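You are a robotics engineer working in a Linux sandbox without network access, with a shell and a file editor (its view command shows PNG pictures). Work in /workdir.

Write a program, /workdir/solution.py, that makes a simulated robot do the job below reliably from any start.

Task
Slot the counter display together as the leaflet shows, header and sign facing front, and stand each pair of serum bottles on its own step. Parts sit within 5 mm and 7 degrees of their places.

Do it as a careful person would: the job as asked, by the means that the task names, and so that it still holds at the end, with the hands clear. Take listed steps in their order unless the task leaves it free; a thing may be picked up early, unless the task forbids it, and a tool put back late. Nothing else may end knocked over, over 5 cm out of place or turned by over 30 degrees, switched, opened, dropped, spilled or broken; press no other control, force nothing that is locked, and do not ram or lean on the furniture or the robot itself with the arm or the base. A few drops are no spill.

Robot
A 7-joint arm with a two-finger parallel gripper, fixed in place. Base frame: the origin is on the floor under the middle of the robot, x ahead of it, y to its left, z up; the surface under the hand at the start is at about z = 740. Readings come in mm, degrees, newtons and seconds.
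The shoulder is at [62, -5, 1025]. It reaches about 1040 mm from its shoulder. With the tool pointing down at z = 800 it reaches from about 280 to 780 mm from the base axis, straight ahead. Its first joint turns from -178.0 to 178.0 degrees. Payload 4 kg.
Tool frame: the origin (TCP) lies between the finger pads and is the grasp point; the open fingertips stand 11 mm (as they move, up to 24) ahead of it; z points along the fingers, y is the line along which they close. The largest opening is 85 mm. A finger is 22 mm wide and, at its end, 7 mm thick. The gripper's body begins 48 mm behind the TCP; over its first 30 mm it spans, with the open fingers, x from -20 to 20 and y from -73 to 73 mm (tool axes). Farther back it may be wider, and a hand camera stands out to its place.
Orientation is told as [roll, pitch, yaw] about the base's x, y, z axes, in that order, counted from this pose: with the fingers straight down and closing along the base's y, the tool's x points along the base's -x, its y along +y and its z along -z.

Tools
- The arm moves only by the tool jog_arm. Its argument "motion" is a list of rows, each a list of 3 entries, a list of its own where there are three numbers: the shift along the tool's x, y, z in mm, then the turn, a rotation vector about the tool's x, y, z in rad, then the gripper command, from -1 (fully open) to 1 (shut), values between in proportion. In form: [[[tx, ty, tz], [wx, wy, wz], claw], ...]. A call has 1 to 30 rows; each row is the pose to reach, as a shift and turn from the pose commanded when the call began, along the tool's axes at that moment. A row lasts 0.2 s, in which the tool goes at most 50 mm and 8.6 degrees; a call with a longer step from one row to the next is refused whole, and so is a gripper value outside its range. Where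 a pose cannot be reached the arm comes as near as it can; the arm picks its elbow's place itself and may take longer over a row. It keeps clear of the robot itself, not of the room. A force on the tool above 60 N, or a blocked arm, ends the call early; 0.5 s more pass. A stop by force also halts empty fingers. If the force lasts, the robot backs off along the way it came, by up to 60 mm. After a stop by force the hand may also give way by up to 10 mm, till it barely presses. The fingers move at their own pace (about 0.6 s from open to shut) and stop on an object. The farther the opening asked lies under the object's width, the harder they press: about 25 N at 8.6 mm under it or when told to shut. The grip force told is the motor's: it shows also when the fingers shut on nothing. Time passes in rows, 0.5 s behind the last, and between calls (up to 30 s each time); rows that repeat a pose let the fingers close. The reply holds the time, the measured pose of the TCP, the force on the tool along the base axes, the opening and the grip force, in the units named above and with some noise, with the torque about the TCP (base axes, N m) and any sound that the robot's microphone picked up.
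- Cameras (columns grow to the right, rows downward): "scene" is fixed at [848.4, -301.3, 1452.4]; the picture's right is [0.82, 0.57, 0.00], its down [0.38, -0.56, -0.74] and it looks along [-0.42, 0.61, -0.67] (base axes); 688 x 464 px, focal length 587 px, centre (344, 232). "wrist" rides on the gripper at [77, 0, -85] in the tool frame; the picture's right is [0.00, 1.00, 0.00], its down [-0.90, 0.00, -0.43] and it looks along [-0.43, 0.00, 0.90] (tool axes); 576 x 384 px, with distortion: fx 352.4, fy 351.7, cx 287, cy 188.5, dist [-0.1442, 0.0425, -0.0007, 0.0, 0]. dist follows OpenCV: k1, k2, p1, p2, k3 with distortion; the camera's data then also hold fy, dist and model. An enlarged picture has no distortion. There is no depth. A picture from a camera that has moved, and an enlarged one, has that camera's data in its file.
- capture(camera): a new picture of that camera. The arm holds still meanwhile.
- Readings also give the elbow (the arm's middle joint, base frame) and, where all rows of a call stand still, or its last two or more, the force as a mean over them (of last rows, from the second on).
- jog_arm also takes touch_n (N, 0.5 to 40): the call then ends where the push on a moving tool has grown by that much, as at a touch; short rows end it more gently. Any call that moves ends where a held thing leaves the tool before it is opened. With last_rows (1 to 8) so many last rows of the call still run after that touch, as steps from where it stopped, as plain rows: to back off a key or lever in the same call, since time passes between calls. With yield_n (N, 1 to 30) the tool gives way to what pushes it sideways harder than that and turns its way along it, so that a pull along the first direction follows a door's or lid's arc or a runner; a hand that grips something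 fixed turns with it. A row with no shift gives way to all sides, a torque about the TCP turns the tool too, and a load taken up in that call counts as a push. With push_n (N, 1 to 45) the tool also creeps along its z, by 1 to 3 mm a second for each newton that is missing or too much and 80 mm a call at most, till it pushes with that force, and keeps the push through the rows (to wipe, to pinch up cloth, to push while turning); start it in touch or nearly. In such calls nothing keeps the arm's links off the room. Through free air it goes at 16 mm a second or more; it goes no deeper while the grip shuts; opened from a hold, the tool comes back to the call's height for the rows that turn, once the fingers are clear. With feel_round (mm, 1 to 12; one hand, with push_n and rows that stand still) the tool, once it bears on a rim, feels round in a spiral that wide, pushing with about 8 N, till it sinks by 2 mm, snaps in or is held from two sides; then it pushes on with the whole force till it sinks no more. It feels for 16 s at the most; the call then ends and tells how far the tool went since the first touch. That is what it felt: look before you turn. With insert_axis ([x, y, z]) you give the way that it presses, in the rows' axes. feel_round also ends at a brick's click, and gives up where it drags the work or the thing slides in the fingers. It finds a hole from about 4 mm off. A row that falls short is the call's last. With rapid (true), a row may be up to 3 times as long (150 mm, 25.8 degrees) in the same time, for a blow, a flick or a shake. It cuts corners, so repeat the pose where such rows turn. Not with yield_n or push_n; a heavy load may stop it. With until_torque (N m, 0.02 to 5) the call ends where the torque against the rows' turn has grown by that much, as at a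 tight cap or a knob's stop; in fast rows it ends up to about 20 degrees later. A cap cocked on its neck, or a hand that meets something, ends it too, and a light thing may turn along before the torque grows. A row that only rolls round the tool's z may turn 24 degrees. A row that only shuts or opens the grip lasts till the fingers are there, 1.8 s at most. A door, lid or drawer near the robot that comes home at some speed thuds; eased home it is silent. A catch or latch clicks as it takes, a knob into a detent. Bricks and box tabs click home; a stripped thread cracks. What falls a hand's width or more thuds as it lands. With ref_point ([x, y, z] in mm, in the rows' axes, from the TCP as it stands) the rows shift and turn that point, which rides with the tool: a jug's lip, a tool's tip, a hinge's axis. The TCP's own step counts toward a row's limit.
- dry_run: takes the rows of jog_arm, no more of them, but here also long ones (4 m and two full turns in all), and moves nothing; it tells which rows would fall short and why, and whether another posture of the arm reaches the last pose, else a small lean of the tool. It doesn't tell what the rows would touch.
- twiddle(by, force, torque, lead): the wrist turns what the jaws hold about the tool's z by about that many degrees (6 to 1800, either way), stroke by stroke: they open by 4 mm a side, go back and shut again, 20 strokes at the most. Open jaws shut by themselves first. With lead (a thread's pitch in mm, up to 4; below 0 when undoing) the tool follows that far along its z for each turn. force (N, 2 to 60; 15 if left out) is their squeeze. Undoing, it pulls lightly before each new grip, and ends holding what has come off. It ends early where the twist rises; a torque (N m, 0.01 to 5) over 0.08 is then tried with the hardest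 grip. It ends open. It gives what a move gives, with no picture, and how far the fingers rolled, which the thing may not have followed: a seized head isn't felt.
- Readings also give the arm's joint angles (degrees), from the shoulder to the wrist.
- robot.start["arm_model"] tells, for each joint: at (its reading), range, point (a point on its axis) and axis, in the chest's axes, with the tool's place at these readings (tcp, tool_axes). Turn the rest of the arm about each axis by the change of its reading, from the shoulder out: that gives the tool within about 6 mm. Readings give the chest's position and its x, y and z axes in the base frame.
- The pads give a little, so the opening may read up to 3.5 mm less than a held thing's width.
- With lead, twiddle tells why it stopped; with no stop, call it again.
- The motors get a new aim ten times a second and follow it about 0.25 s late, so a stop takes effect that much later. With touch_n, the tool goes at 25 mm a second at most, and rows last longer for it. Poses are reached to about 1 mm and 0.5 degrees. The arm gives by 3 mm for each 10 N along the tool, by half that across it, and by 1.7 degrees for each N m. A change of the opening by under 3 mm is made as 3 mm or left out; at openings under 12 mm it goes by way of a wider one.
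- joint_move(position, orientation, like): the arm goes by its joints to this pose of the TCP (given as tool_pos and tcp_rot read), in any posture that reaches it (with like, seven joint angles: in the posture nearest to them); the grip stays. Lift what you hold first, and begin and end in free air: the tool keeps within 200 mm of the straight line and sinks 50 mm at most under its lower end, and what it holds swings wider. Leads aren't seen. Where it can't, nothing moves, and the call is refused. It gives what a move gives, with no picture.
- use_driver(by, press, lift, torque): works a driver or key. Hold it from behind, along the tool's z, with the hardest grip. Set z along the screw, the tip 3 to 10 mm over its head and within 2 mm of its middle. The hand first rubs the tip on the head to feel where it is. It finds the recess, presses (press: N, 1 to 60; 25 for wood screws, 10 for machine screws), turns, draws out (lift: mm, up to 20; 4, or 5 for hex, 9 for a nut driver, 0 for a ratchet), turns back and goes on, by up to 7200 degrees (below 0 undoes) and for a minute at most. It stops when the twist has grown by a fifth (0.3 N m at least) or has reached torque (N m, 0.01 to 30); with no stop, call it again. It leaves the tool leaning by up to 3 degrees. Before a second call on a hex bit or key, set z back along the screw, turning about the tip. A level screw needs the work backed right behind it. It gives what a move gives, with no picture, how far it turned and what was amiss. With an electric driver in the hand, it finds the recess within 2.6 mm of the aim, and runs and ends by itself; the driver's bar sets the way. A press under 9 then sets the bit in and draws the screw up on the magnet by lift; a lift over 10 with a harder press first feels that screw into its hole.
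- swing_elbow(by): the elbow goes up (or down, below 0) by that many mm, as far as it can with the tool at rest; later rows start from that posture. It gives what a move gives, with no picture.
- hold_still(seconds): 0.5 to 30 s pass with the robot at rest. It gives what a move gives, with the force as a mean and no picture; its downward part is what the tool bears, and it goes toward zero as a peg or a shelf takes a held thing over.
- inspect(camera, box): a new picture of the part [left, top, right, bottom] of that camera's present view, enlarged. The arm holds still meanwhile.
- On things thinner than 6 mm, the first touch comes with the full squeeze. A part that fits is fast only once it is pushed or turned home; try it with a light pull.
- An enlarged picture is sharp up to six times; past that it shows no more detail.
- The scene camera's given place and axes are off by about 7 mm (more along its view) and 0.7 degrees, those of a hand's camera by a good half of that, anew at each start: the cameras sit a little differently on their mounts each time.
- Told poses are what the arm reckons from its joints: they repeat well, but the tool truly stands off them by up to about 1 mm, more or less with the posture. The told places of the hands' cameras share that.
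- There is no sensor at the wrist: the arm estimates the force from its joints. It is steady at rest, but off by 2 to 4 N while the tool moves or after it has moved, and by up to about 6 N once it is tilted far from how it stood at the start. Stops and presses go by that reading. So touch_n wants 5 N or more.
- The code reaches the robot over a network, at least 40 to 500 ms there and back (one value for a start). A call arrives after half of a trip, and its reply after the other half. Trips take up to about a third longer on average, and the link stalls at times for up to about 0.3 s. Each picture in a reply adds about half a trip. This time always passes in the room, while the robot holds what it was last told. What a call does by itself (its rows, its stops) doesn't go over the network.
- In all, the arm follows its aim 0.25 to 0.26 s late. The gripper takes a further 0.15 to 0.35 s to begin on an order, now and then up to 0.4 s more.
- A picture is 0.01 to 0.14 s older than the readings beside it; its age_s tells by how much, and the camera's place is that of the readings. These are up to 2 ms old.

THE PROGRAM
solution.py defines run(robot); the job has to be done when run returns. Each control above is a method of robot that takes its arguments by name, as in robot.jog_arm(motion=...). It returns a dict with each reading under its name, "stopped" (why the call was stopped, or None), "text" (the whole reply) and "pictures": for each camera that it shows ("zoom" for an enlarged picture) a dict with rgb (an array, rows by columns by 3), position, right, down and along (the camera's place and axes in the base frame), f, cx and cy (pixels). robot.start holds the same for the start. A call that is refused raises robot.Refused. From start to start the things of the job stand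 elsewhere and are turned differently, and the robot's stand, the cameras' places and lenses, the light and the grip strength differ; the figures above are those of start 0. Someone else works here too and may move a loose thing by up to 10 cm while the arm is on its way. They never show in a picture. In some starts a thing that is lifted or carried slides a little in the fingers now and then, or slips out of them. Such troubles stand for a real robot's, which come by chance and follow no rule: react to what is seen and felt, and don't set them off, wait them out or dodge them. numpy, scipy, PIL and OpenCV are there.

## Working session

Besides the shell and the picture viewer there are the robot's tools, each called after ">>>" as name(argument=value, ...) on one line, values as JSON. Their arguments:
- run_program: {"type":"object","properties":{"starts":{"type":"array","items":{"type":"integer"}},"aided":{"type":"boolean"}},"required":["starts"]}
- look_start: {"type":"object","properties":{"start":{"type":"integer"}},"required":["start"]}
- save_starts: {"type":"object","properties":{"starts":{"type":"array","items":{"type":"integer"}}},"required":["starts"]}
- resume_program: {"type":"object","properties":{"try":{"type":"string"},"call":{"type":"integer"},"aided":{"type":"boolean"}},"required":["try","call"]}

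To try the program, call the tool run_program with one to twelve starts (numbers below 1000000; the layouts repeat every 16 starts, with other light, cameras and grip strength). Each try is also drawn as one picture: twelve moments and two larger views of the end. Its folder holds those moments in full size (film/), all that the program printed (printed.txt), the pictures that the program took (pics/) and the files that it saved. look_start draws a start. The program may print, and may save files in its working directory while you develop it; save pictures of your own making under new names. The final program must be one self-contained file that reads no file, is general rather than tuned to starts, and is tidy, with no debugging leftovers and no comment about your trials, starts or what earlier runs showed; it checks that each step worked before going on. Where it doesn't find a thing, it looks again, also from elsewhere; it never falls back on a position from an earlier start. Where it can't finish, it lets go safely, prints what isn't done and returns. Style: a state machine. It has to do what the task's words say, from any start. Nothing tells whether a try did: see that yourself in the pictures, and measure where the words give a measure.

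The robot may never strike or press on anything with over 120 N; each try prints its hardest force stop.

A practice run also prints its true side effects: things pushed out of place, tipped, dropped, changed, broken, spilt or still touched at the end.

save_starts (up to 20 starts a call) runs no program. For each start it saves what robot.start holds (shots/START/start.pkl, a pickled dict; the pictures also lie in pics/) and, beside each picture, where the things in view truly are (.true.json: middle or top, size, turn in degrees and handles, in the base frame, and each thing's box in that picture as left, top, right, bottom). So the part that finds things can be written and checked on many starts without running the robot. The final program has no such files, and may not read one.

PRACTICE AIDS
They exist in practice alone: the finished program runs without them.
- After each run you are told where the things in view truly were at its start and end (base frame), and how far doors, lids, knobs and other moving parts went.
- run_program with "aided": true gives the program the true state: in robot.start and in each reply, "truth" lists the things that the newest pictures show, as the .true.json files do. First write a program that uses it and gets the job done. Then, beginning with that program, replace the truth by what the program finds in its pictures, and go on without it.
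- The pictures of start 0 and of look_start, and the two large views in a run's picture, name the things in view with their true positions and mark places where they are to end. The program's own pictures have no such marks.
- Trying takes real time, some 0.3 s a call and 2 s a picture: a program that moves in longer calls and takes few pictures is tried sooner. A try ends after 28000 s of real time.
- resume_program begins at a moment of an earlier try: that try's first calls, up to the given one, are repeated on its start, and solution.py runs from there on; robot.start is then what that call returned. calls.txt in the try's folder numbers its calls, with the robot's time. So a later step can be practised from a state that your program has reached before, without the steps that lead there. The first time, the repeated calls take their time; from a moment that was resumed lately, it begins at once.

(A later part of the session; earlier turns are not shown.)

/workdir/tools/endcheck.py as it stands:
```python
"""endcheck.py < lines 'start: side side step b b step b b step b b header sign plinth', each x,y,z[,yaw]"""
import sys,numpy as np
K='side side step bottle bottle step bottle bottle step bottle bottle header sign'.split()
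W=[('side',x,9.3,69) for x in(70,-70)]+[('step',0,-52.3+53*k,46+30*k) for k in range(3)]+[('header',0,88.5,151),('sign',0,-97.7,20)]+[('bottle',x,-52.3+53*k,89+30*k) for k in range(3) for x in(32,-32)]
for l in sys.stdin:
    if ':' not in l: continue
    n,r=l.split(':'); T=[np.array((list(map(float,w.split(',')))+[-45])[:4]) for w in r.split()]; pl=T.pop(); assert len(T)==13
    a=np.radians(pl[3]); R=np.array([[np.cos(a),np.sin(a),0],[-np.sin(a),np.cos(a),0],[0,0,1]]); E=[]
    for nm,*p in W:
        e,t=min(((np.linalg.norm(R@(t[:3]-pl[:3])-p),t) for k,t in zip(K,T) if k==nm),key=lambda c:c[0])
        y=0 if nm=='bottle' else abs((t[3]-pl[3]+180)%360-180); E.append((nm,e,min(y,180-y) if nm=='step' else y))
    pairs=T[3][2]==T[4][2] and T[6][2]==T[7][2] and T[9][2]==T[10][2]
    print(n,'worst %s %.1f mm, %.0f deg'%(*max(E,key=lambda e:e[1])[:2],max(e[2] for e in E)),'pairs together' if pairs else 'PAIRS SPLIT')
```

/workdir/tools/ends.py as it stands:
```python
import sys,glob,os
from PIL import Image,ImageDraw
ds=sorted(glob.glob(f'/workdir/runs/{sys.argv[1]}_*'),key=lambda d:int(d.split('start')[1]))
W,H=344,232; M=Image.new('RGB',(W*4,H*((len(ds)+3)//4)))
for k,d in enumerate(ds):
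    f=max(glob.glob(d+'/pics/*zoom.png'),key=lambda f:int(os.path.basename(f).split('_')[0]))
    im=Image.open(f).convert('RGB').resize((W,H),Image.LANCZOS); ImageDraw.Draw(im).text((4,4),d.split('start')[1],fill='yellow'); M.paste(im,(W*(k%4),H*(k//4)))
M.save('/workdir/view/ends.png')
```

```bash
cd /workdir && python tools/endcheck.py <<'EOF'
5000: 612,375,830 513,474,830 594,456,867 541,358,850 497,404,850 557,419,837 579,397,880 535,441,880 519,381,807 573,478,910 617,434,910 620,481,912 487,349,781 556,417,761
5001: 578,408,830 479,508,830 560,489,867 507,392,850 463,436,850 522,452,837 545,429,880 500,475,880 485,415,807 537,511,910 582,466,910 586,514,912 452,382,781 522,451,761
5002: 682,373,830 582,471,830 663,453,867,-44 612,356,850 567,399,850 626,416,837 649,394,880 604,438,880 589,377,807 639,475,910 685,430,910 688,479,912 558,346,781 626,415,761
5003: 543,374,830 443,473,830 524,456,867 473,357,850 428,402,850 487,417,837,-44 511,395,880 465,439,880 450,380,807 502,478,910 548,433,910 549,480,912 417,347,781 486,416,761
5004: 649,336,830 550,435,830 631,417,867 579,319,850 534,364,850 593,380,837 616,357,880 570,402,880 557,342,807 609,440,910 653,395,910 656,442,912 524,310,781 593,379,761
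5005: 440,408,830 341,506,830 422,489,867,135 324,436,850 370,390,850 385,451,837,135 362,475,880 407,429,880 347,414,807,135 443,466,910 399,511,910 447,514,912 314,381,781 383,450,761
5006: 510,480,830 410,579,830 492,561,867,135 394,508,850 440,463,850 455,523,837,135 477,502,880 431,547,880 417,486,807,135 514,538,910 469,583,910 517,586,912 384,453,781 453,522,761
5007: 613,304,830 514,403,830 595,385,867 543,289,850 497,333,850 558,348,837 581,325,880 534,371,880 520,311,807 572,409,910 618,363,910 621,409,912 489,278,781 558,347,761
EOF
python tools/ends.py 079
```

```text
5000 worst bottle 2.1 mm, 0 deg pairs together
5001 worst header 1.5 mm, 0 deg pairs together
5002 worst bottle 2.4 mm, 1 deg pairs together
5003 worst bottle 2.2 mm, 1 deg pairs together
5004 worst step 1.0 mm, 0 deg pairs together
5005 worst bottle 2.2 mm, 0 deg pairs together
5006 worst bottle 2.3 mm, 0 deg pairs together
5007 worst bottle 2.1 mm, 0 deg pairs together
```

View /workdir/view/ends.png

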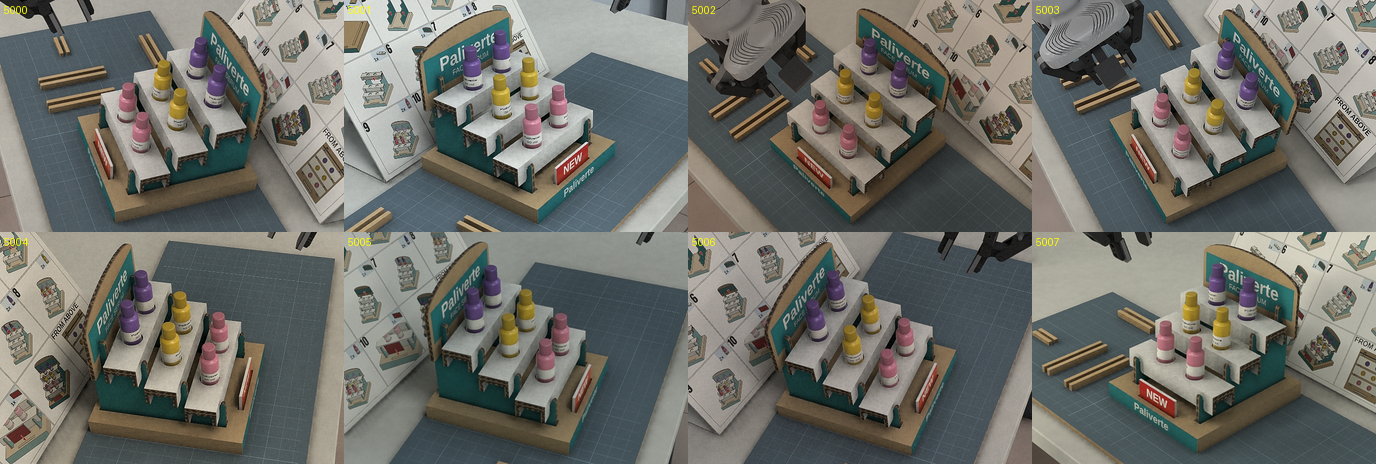

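>>> run_program(starts=[5008,5009,5010,5011,5012,5013,5014,5015])

```text
start 5008: the program ran to its end; ended at 726 s after 412 calls; force stops 0; side effects: none; picture: runs/080_start5008/film.png
truly, at the start (base frame, mm): display side middle [313.0, 397.0, 824.0], turned -45.0 degrees; display side middle [270.0, 440.0, 824.0], turned -45.0 degrees; display step middle [712.0, 217.0, 763.0], turned -45.0 degrees; serum bottle middle [429.0, 168.0, 782.0], turned -20.0 degrees; serum bottle middle [313.0, 301.0, 782.0], turned -23.0 degrees; display step middle [655.0, 161.0, 763.0], turned -45.0 degrees; serum bottle middle [511.0, 86.0, 782.0], turned 30.0 degrees; serum bottle middle [400.0, 219.0, 782.0], turned -45.0 degrees; display step middle [599.0, 104.0, 763.0], turned -45.0 degrees; serum bottle middle [346.0, 250.0, 782.0], turned -70.0 degrees; serum bottle middle [470.0, 127.0, 782.0], turned 5.0 degrees; display header middle [362.0, 574.0, 800.0], turned -45.0 degrees; display sign middle [206.0, 511.0, 769.0], turned -45.0 degrees
truly, at the end (base frame, mm): display side middle [542.0, 305.0, 830.0], turned -45.0 degrees; display side middle [443.0, 403.0, 830.0], turned -45.0 degrees; display step middle [523.0, 386.0, 867.0], turned -45.0 degrees; serum bottle middle [470.0, 289.0, 850.0], turned -10.0 degrees; serum bottle middle [426.0, 334.0, 850.0], turned -23.0 degrees; display step middle [487.0, 349.0, 837.0], turned -45.0 degrees; serum bottle middle [510.0, 326.0, 880.0], turned 49.0 degrees; serum bottle middle [463.0, 371.0, 880.0], turned -35.0 degrees; display step middle [449.0, 311.0, 807.0], turned -45.0 degrees; serum bottle middle [501.0, 408.0, 910.0], turned -72.0 degrees; serum bottle middle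 [546.0, 364.0, 910.0], turned 34.0 degrees; display header middle [549.0, 410.0, 912.0], turned -45.0 degrees; display sign middle [417.0, 278.0, 781.0], turned -45.0 degrees; display work board middle [458.0, 316.0, 750.0], turned -45.0 degrees; display plinth middle [486.0, 347.0, 761.0], turned -45.0 degrees
The display stands complete.

start 5009: the program ran to its end; ended at 558 s after 353 calls; force stops 0; side effects: none; picture: runs/080_start5009/film.png
truly, at the start (base frame, mm): display side middle [383.0, 397.0, 824.0], turned -45.0 degrees; display side middle [341.0, 440.0, 824.0], turned -45.0 degrees; display step middle [783.0, 217.0, 763.0], turned -45.0 degrees; serum bottle middle [499.0, 185.0, 782.0], turned -29.0 degrees; serum bottle middle [367.0, 291.0, 782.0], turned 71.0 degrees; display step middle [726.0, 161.0, 763.0], turned -45.0 degrees; serum bottle middle [581.0, 86.0, 782.0], turned 30.0 degrees; serum bottle middle [458.0, 209.0, 782.0], turned -45.0 degrees; display step middle [670.0, 104.0, 763.0], turned -45.0 degrees; serum bottle middle [417.0, 250.0, 782.0], turned -70.0 degrees; serum bottle middle [540.0, 127.0, 782.0], turned 5.0 degrees; display header middle [433.0, 574.0, 800.0], turned -45.0 degrees; display sign middle [277.0, 511.0, 769.0], turned -45.0 degrees; display work board middle [528.0, 316.0, 750.0], turned -45.0 degrees; display plinth middle [557.0, 345.0, 761.0], turned -45.0 degrees
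truly, at the end (base frame, mm): display side middle [615.0, 304.0, 830.0], turned -45.0 degrees; display side middle [516.0, 403.0, 830.0], turned -45.0 degrees; display step middle [597.0, 385.0, 867.0], turned -45.0 degrees; serum bottle middle [545.0, 288.0, 850.0], turned -27.0 degrees; serum bottle middle [500.0, 332.0, 850.0], turned 51.0 degrees; display step middle [559.0, 348.0, 837.0], turned -45.0 degrees; serum bottle middle [582.0, 326.0, 880.0], turned 55.0 degrees; serum bottle middle [537.0, 371.0, 880.0], turned -14.0 degrees; display step middle [523.0, 310.0, 807.0], turned -45.0 degrees; serum bottle middle [575.0, 407.0, 910.0], turned -55.0 degrees; serum bottle middle [619.0, 363.0, 910.0], turned 35.0 degrees; display header middle [622.0, 409.0, 912.0], turned -45.0 degrees; display sign middle [490.0, 277.0, 781.0], turned -45.0 degrees; display work board middle [528.0, 316.0, 750.0], turned -45.0 degrees; display plinth middle [559.0, 346.0, 761.0], turned -45.0 degrees
The display stands complete.

start 5010: the program ran to its end; ended at 486 s after 353 calls; force stops 0; side effects: none; picture: runs/080_start5010/film.png
truly, at the start (base frame, mm): display side middle [313.0, 397.0, 824.0], turned -45.0 degrees; display side middle [270.0, 440.0, 824.0], turned -45.0 degrees; display step middle [712.0, 217.0, 763.0], turned -45.0 degrees; serum bottle middle [429.0, 168.0, 782.0], turned -20.0 degrees; serum bottle middle [293.0, 315.0, 782.0], turned 21.0 degrees; display step middle [655.0, 161.0, 763.0], turned -45.0 degrees; serum bottle middle [511.0, 86.0, 782.0], turned 30.0 degrees; serum bottle middle [387.0, 209.0, 782.0], turned -45.0 degrees; display step middle [599.0, 104.0, 763.0], turned -45.0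 degrees; serum bottle middle [346.0, 250.0, 782.0], turned -70.0 degrees; serum bottle middle [485.0, 136.0, 782.0], turned -149.0 degrees; display header middle [362.0, 574.0, 800.0], turned -45.0 degrees; display sign middle [206.0, 511.0, 769.0], turned -45.0 degrees; display work board middle [458.0, 316.0, 750.0], turned -45.0 degrees; display plinth middle [486.0, 345.0, 761.0], turned -45.0 degrees
truly, at the end (base frame, mm): display side middle [544.0, 305.0, 830.0], turned -46.0 degrees; display side middle [446.0, 405.0, 830.0], turned -46.0 degrees; display step middle [527.0, 386.0, 867.0], turned -46.0 degrees; serum bottle middle [473.0, 290.0, 850.0], turned -18.0 degrees; serum bottle middle [429.0, 335.0, 850.0], turned 8.0 degrees; display step middle [490.0, 349.0, 837.0], turned -46.0 degrees; serum bottle middle [512.0, 326.0, 880.0], turned 54.0 degrees; serum bottle middle [467.0, 371.0, 880.0], turned -30.0 degrees; display step middle [451.0, 313.0, 807.0], turned -46.0 degrees; serum bottle middle [506.0, 409.0, 910.0], turned -65.0 degrees; serum bottle middle [549.0, 364.0, 910.0], turned -123.0 degrees; display header middle [552.0, 411.0, 912.0], turned -46.0 degrees; display sign middle [417.0, 280.0, 781.0], turned -46.0 degrees; display work board middle [457.0, 316.0, 750.0], turned -45.0 degrees; display plinth middle [488.0, 348.0, 761.0], turned -46.0 degrees
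The display stands complete.

start 5011: the program ran to its end; ended at 465 s after 355 calls; force stops 0; side effects: none; picture: runs/080_start5011/film.png
truly, at the start (base frame, mm): display side middle [277.0, 574.0, 824.0], turned -45.0 degrees; display side middle [235.0, 617.0, 824.0], turned -45.0 degrees; display step middle [677.0, 394.0, 763.0], turned -45.0 degrees; serum bottle middle [393.0, 345.0, 782.0], turned -20.0 degrees; serum bottle middle [252.0, 500.0, 782.0], turned -98.0 degrees; display step middle [620.0, 337.0, 763.0], turned -45.0 degrees; serum bottle middle [475.0, 263.0, 782.0], turned 30.0 degrees; serum bottle middle [358.0, 399.0, 782.0], turned 75.0 degrees; display step middle [564.0, 281.0, 763.0], turned -45.0 degrees; serum bottle middle [311.0, 427.0, 782.0], turned -70.0 degrees; serum bottle middle [434.0, 304.0, 782.0], turned 5.0 degrees; display header middle [327.0, 751.0, 800.0], turned -45.0 degrees; display sign middle [171.0, 687.0, 769.0], turned -45.0 degrees
truly, at the end (base frame, mm): display side middle [509.0, 479.0, 830.0], turned -45.0 degrees; display side middle [409.0, 579.0, 830.0], turned -45.0 degrees; display step middle [491.0, 561.0, 867.0], turned 135.0 degrees; serum bottle middle [393.0, 508.0, 850.0], turned -7.0 degrees; serum bottle middle [438.0, 462.0, 850.0], turned -118.0 degrees; display step middle [454.0, 523.0, 837.0], turned 135.0 degrees; serum bottle middle [430.0, 546.0, 880.0], turned 62.0 degrees; serum bottle middle [476.0, 501.0, 880.0], turned 60.0 degrees; display step middle [416.0, 485.0, 807.0], turned 135.0 degrees; serum bottle middle [513.0, 538.0, 910.0], turned -79.0 degrees; serum bottle middle [468.0, 583.0, 910.0], turned 20.0 degrees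; display header middle [516.0, 586.0, 912.0], turned -45.0 degrees; display sign middle [382.0, 453.0, 781.0], turned -45.0 degrees; display work board middle [422.0, 493.0, 750.0], turned -45.0 degrees; display plinth middle [452.0, 522.0, 761.0], turned -45.0 degrees
The display stands complete.

start 5012: the program ran to its end; ended at 912 s after 512 calls; force stops 0; side effects: none; picture: runs/080_start5012/film.png
truly, at the start (base frame, mm): display side middle [383.0, 468.0, 824.0], turned -45.0 degrees; display side middle [341.0, 511.0, 824.0], turned -45.0 degrees; display step middle [783.0, 288.0, 763.0], turned -45.0 degrees; serum bottle middle [503.0, 256.0, 782.0], turned -175.0 degrees; serum bottle middle [376.0, 362.0, 782.0], turned -95.0 degrees; display step middle [726.0, 231.0, 763.0], turned -45.0 degrees; serum bottle middle [581.0, 157.0, 782.0], turned 30.0 degrees; serum bottle middle [458.0, 280.0, 782.0], turned -45.0 degrees; display step middle [670.0, 175.0, 763.0], turned -45.0 degrees; serum bottle middle [417.0, 321.0, 782.0], turned -70.0 degrees; serum bottle middle [540.0, 198.0, 782.0], turned 5.0 degrees; display header middle [433.0, 645.0, 800.0], turned -45.0 degrees; display sign middle [277.0, 581.0, 769.0], turned -45.0 degrees; display work board middle [528.0, 387.0, 750.0], turned -45.0 degrees; display plinth middle [557.0, 416.0, 761.0], turned -45.0 degrees
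truly, at the end (base frame, mm): display side middle [516.0, 471.0, 830.0], turned -45.0 degrees; display side middle [615.0, 372.0, 830.0], turned -45.0 degrees; display step middle [598.0, 453.0, 867.0], turned -45.0 degrees; serum bottle middle [545.0, 357.0, 850.0], turned -179.0 degrees; serum bottle middle [499.0, 401.0, 850.0], turned -97.0 degrees; display step middle [560.0, 416.0, 837.0], turned -45.0 degrees; serum bottle middle [582.0, 393.0, 880.0], turned 39.0 degrees; serum bottle middle [538.0, 439.0, 880.0], turned -20.0 degrees; display step middle [522.0, 379.0, 807.0], turned -45.0 degrees; serum bottle middle [574.0, 475.0, 910.0], turned -72.0 degrees; serum bottle middle [620.0, 430.0, 910.0], turned 116.0 degrees; display header middle [623.0, 478.0, 912.0], turned -45.0 degrees; display sign middle [489.0, 347.0, 781.0], turned -45.0 degrees; display work board middle [529.0, 386.0, 750.0], turned -45.0 degrees; display plinth middle [558.0, 415.0, 761.0], turned -45.0 degrees
The display stands complete.

start 5013: the program ran to its end; ended at 489 s after 351 calls; force stops 0; side effects: none; picture: runs/080_start5013/film.png
truly, at the start (base frame, mm): display side middle [313.0, 468.0, 824.0], turned -45.0 degrees; display side middle [270.0, 511.0, 824.0], turned -45.0 degrees; display step middle [712.0, 288.0, 763.0], turned -45.0 degrees; serum bottle middle [429.0, 239.0, 782.0], turned -20.0 degrees; serum bottle middle [305.0, 362.0, 782.0], turned -95.0 degrees; display step middle [655.0, 231.0, 763.0], turned -45.0 degrees; serum bottle middle [491.0, 149.0, 782.0], turned 39.0 degrees; serum bottle middle [387.0, 280.0, 782.0], turned -45.0 degrees; display step middle [590.0, 201.0, 763.0], turned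 137.0 degrees; serum bottle middle [346.0, 321.0, 782.0], turned -70.0 degrees; serum bottle middle [470.0, 198.0, 782.0], turned 5.0 degrees; display header middle [362.0, 645.0, 800.0], turned -45.0 degrees; display sign middle [206.0, 581.0, 769.0], turned -45.0 degrees
truly, at the end (base frame, mm): display side middle [543.0, 375.0, 830.0], turned -45.0 degrees; display side middle [445.0, 474.0, 830.0], turned -45.0 degrees; display step middle [526.0, 456.0, 867.0], turned -45.0 degrees; serum bottle middle [472.0, 359.0, 850.0], turned 1.0 degrees; serum bottle middle [427.0, 403.0, 850.0], turned -105.0 degrees; display step middle [487.0, 418.0, 837.0], turned -45.0 degrees; serum bottle middle [510.0, 396.0, 880.0], turned 56.0 degrees; serum bottle middle [463.0, 441.0, 880.0], turned -44.0 degrees; display step middle [450.0, 382.0, 807.0], turned 135.0 degrees; serum bottle middle [502.0, 479.0, 910.0], turned -66.0 degrees; serum bottle middle [548.0, 434.0, 910.0], turned 24.0 degrees; display header middle [551.0, 480.0, 912.0], turned -45.0 degrees; display sign middle [417.0, 349.0, 781.0], turned -45.0 degrees; display work board middle [458.0, 387.0, 750.0], turned -45.0 degrees; display plinth middle [487.0, 417.0, 761.0], turned -45.0 degrees
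The display stands complete.

start 5014: the program ran to its end; ended at 553 s after 426 calls; force stops 0; side effects: none; picture: runs/080_start5014/film.png
truly, at the start (base frame, mm): display side middle [313.0, 468.0, 824.0], turned -45.0 degrees; display side middle [270.0, 511.0, 824.0], turned -45.0 degrees; display step middle [712.0, 288.0, 763.0], turned -45.0 degrees; serum bottle middle [429.0, 239.0, 782.0], turned -20.0 degrees; serum bottle middle [305.0, 362.0, 782.0], turned -95.0 degrees; display step middle [655.0, 231.0, 763.0], turned -45.0 degrees; serum bottle middle [499.0, 141.0, 782.0], turned 105.0 degrees; serum bottle middle [387.0, 280.0, 782.0], turned -45.0 degrees; display step middle [599.0, 175.0, 763.0], turned -45.0 degrees; serum bottle middle [346.0, 321.0, 782.0], turned -70.0 degrees; serum bottle middle [470.0, 198.0, 782.0], turned 5.0 degrees; display header middle [362.0, 645.0, 800.0], turned -45.0 degrees; display sign middle [206.0, 581.0, 769.0], turned -45.0 degrees; display work board middle [458.0, 387.0, 750.0], turned -45.0 degrees; display plinth middle [486.0, 416.0, 761.0], turned -45.0 degrees
truly, at the end (base frame, mm): display side middle [543.0, 374.0, 830.0], turned -45.0 degrees; display side middle [444.0, 473.0, 830.0], turned -45.0 degrees; display step middle [525.0, 455.0, 867.0], turned -45.0 degrees; serum bottle middle [472.0, 358.0, 850.0], turned -18.0 degrees; serum bottle middle [427.0, 403.0, 850.0], turned -105.0 degrees; display step middle [487.0, 418.0, 837.0], turned -45.0 degrees; serum bottle middle [509.0, 396.0, 880.0], turned 131.0 degrees; serum bottle middle [465.0, 441.0, 880.0], turned -43.0 degrees; display step middle [450.0, 381.0, 807.0], turned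 -45.0 degrees; serum bottle middle [502.0, 478.0, 910.0], turned -67.0 degrees; serum bottle middle [548.0, 433.0, 910.0], turned 24.0 degrees; display header middle [550.0, 481.0, 912.0], turned -45.0 degrees; display sign middle [419.0, 347.0, 781.0], turned -45.0 degrees; display work board middle [457.0, 387.0, 750.0], turned -45.0 degrees; display plinth middle [487.0, 417.0, 761.0], turned -45.0 degrees
The display stands complete.

start 5015: the program ran to its end; ended at 604 s after 383 calls; force stops 0; side effects: none; picture: runs/080_start5015/film.png
truly, at the start (base frame, mm): display side middle [313.0, 468.0, 824.0], turned -45.0 degrees; display side middle [270.0, 511.0, 824.0], turned -45.0 degrees; display step middle [739.0, 286.0, 763.0], turned -32.0 degrees; serum bottle middle [429.0, 239.0, 782.0], turned -20.0 degrees; serum bottle middle [284.0, 385.0, 782.0], turned 146.0 degrees; display step middle [655.0, 231.0, 763.0], turned -45.0 degrees; serum bottle middle [511.0, 157.0, 782.0], turned 30.0 degrees; serum bottle middle [387.0, 280.0, 782.0], turned -45.0 degrees; display step middle [599.0, 175.0, 763.0], turned -45.0 degrees; serum bottle middle [346.0, 321.0, 782.0], turned -70.0 degrees; serum bottle middle [470.0, 198.0, 782.0], turned 5.0 degrees; display header middle [362.0, 645.0, 800.0], turned -45.0 degrees; display sign middle [206.0, 581.0, 769.0], turned -45.0 degrees; display work board middle [457.0, 387.0, 750.0], turned -45.0 degrees; display plinth middle [486.0, 416.0, 761.0], turned -45.0 degrees
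truly, at the end (base frame, mm): display side middle [544.0, 374.0, 830.0], turned -45.0 degrees; display side middle [444.0, 473.0, 830.0], turned -45.0 degrees; display step middle [526.0, 455.0, 867.0], turned -45.0 degrees; serum bottle middle [428.0, 404.0, 850.0], turned -7.0 degrees; serum bottle middle [473.0, 357.0, 850.0], turned 133.0 degrees; display step middle [488.0, 418.0, 837.0], turned -45.0 degrees; serum bottle middle [510.0, 394.0, 880.0], turned 62.0 degrees; serum bottle middle [465.0, 441.0, 880.0], turned -46.0 degrees; display step middle [450.0, 380.0, 807.0], turned -45.0 degrees; serum bottle middle [503.0, 478.0, 910.0], turned -70.0 degrees; serum bottle middle [549.0, 433.0, 910.0], turned 23.0 degrees; display header middle [550.0, 480.0, 912.0], turned -45.0 degrees; display sign middle [418.0, 347.0, 781.0], turned -45.0 degrees; display work board middle [457.0, 387.0, 750.0], turned -45.0 degrees; display plinth middle [487.0, 416.0, 761.0], turned -45.0 degrees
The display stands complete.
```

```bash
cd /workdir && cmp solution.py tools/final_079.py.txt && echo same && python tools/endcheck.py <<'EOF'
5008: 542,305,830 443,403,830 523,386,867 470,289,850 426,334,850 487,349,837 510,326,880 463,371,880 449,311,807 501,408,910 546,364,910 549,410,912 417,278,781 486,347,761
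5009: 615,304,830 516,403,830 597,385,867 545,288,850 500,332,850 559,348,837 582,326,880 537,371,880 523,310,807 575,407,910 619,363,910 622,409,912 490,277,781 559,346,761
5010: 544,305,830,-46 446,405,830,-46 527,386,867,-46 473,290,850 429,335,850 490,349,837,-46 512,326,880 467,371,880 451,313,807,-46 506,409,910 549,364,910 552,411,912,-46 417,280,781,-46 488,348,761,-46
5011: 509,479,830 409,579,830 491,561,867,135 393,508,850 438,462,850 454,523,837,135 430,546,880 476,501,880 416,485,807,135 513,538,910 468,583,910 516,586,912 382,453,781 452,522,761
5012: 516,471,830 615,372,830 598,453,867 545,357,850 499,401,850 560,416,837 582,393,880 538,439,880 522,379,807 574,475,910 620,430,910 623,478,912 489,347,781 558,415,761
5013: 543,375,830 445,474,830 526,456,867 472,359,850 427,403,850 487,418,837 510,396,880 463,441,880 450,382,807,135 502,479,910 548,434,910 551,480,912 417,349,781 487,417,761
5014: 543,374,830 444,473,830 525,455,867 472,358,850 427,403,850 487,418,837 509,396,880 465,441,880 450,381,807 502,478,910 548,433,910 550,481,912 419,347,781 487,417,761
5015: 544,374,830 444,473,830 526,455,867 428,404,850 473,357,850 488,418,837 510,394,880 465,441,880 450,380,807 503,478,910 549,433,910 550,480,912 418,347,781 487,416,761
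EOF
python tools/ends.py 080; ls runs | tail -20; wc -l solution.py
```

```text
same
5008 worst bottle 2.3 mm, 0 deg pairs together
5009 worst bottle 2.1 mm, 0 deg pairs together
5010 worst bottle 1.7 mm, 0 deg pairs together
5011 worst header 2.0 mm, 0 deg pairs together
5012 worst header 2.5 mm, 0 deg pairs together
5013 worst bottle 2.1 mm, 0 deg pairs together
5014 worst bottle 1.6 mm, 0 deg pairs together
5015 worst bottle 2.4 mm, 0 deg pairs together
076_start4005
076_start4015
077_start4015
078_start4015
079_start5000
079_start5001
079_start5002
079_start5003
079_start5004
079_start5005
079_start5006
079_start5007
080_start5008
080_start5009
080_start5010
080_start5011
080_start5012
080_start5013
080_start5014
080_start5015
2457 solution.py
```

View /workdir/view/ends.png

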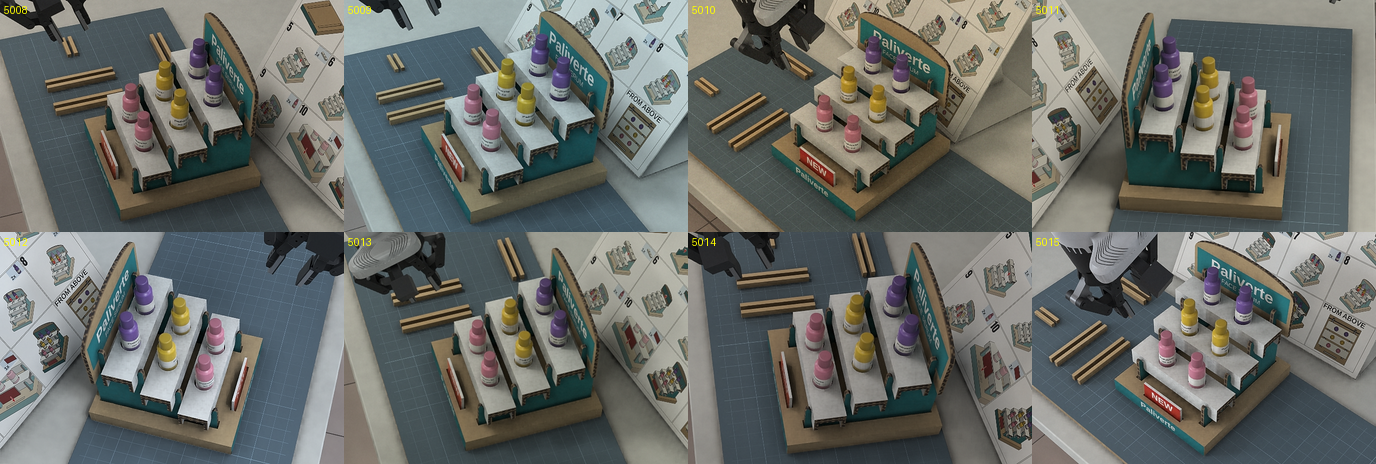

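```bash
cd /workdir && ls runs/080_start5012 && for d in runs/079_start500* runs/080_start50*; do echo "$d: $(wc -l < $d/calls.txt) calls; $(tail -1 $d/calls.txt | cut -c1-80); $(cat $d/printed.txt | tail -3 | tr '\n' '|')"; done; head -30 runs/080_start5012/calls.txt | cut -c1-200
```

```text
calls.txt
film
film.png
pics
printed.txt
solution.py
runs/079_start5000: 456 calls; 456 719.9 s inspect; The display stands complete.|
runs/079_start5001: 353 calls; 353 474.9 s inspect; The display stands complete.|
runs/079_start5002: 442 calls; 442 810.6 s inspect; The display stands complete.|
runs/079_start5003: 353 calls; 353 486.0 s inspect; The display stands complete.|
runs/079_start5004: 353 calls; 353 577.2 s inspect; The display stands complete.|
runs/079_start5005: 365 calls; 365 515.9 s inspect; The display stands complete.|
runs/079_start5006: 405 calls; 405 735.3 s inspect; The display stands complete.|
runs/079_start5007: 351 calls; 351 541.2 s inspect; The display stands complete.|
runs/080_start5008: 412 calls; 412 725.6 s inspect; The display stands complete.|
runs/080_start5009: 353 calls; 353 557.7 s inspect; The display stands complete.|
runs/080_start5010: 353 calls; 353 485.6 s inspect; The display stands complete.|
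runs/080_start5011: 355 calls; 355 464.5 s inspect; The display stands complete.|
runs/080_start5012: 512 calls; 512 911.7 s inspect; The display stands complete.|
runs/080_start5013: 351 calls; 351 488.9 s inspect; The display stands complete.|
runs/080_start5014: 426 calls; 426 552.6 s inspect; The display stands complete.|
runs/080_start5015: 383 calls; 383 604.2 s inspect; The display stands complete.|
1 1.5 s jog_arm
2 3.0 s jog_arm
3 9.2 s joint_move
4 9.6 s capture
5 12.9 s jog_arm
6 13.2 s capture
7 16.2 s jog_arm
8 16.6 s capture
9 20.8 s jog_arm
10 21.1 s capture
11 23.5 s jog_arm
12 23.8 s capture
13 26.1 s jog_arm
14 26.4 s capture
15 30.1 s jog_arm
16 30.4 s capture
17 33.1 s jog_arm
18 33.6 s capture
19 50.6 s inspect
20 51.1 s inspect
21 58.0 s jog_arm
22 62.5 s jog_arm
23 63.0 s capture
24 63.5 s inspect
25 65.2 s jog_arm
26 67.5 s jog_arm
27 68.5 s jog_arm
28 69.5 s jog_arm
29 70.5 s jog_arm
30 70.8 s capture
```

```bash
cd /workdir && python - <<'EOF'
from PIL import Image, ImageDraw
def pair(names, out):
    ims=[Image.open(f'runs/{n}/film.png').convert('RGB').crop((0,0,1280,600)) for n in names]
    m=Image.new('RGB',(1280,600*len(ims)))
    for i,(im,n) in enumerate(zip(ims,names)):
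        d=ImageDraw.Draw(im); d.rectangle((1150,0,1280,14),fill='black'); d.text((1153,1),n,fill='yellow')
        m.paste(im,(0,600*i))
    m.save(out)
pair(['079_start5000','079_start5002'],'view/f1.png')
pair(['079_start5006','080_start5008'],'view/f2.png')
pair(['080_start5012','080_start5014'],'view/f3.png')
pair(['080_start5015','079_start5005'],'view/f4.png')
EOF
```

```text
(no output)
```

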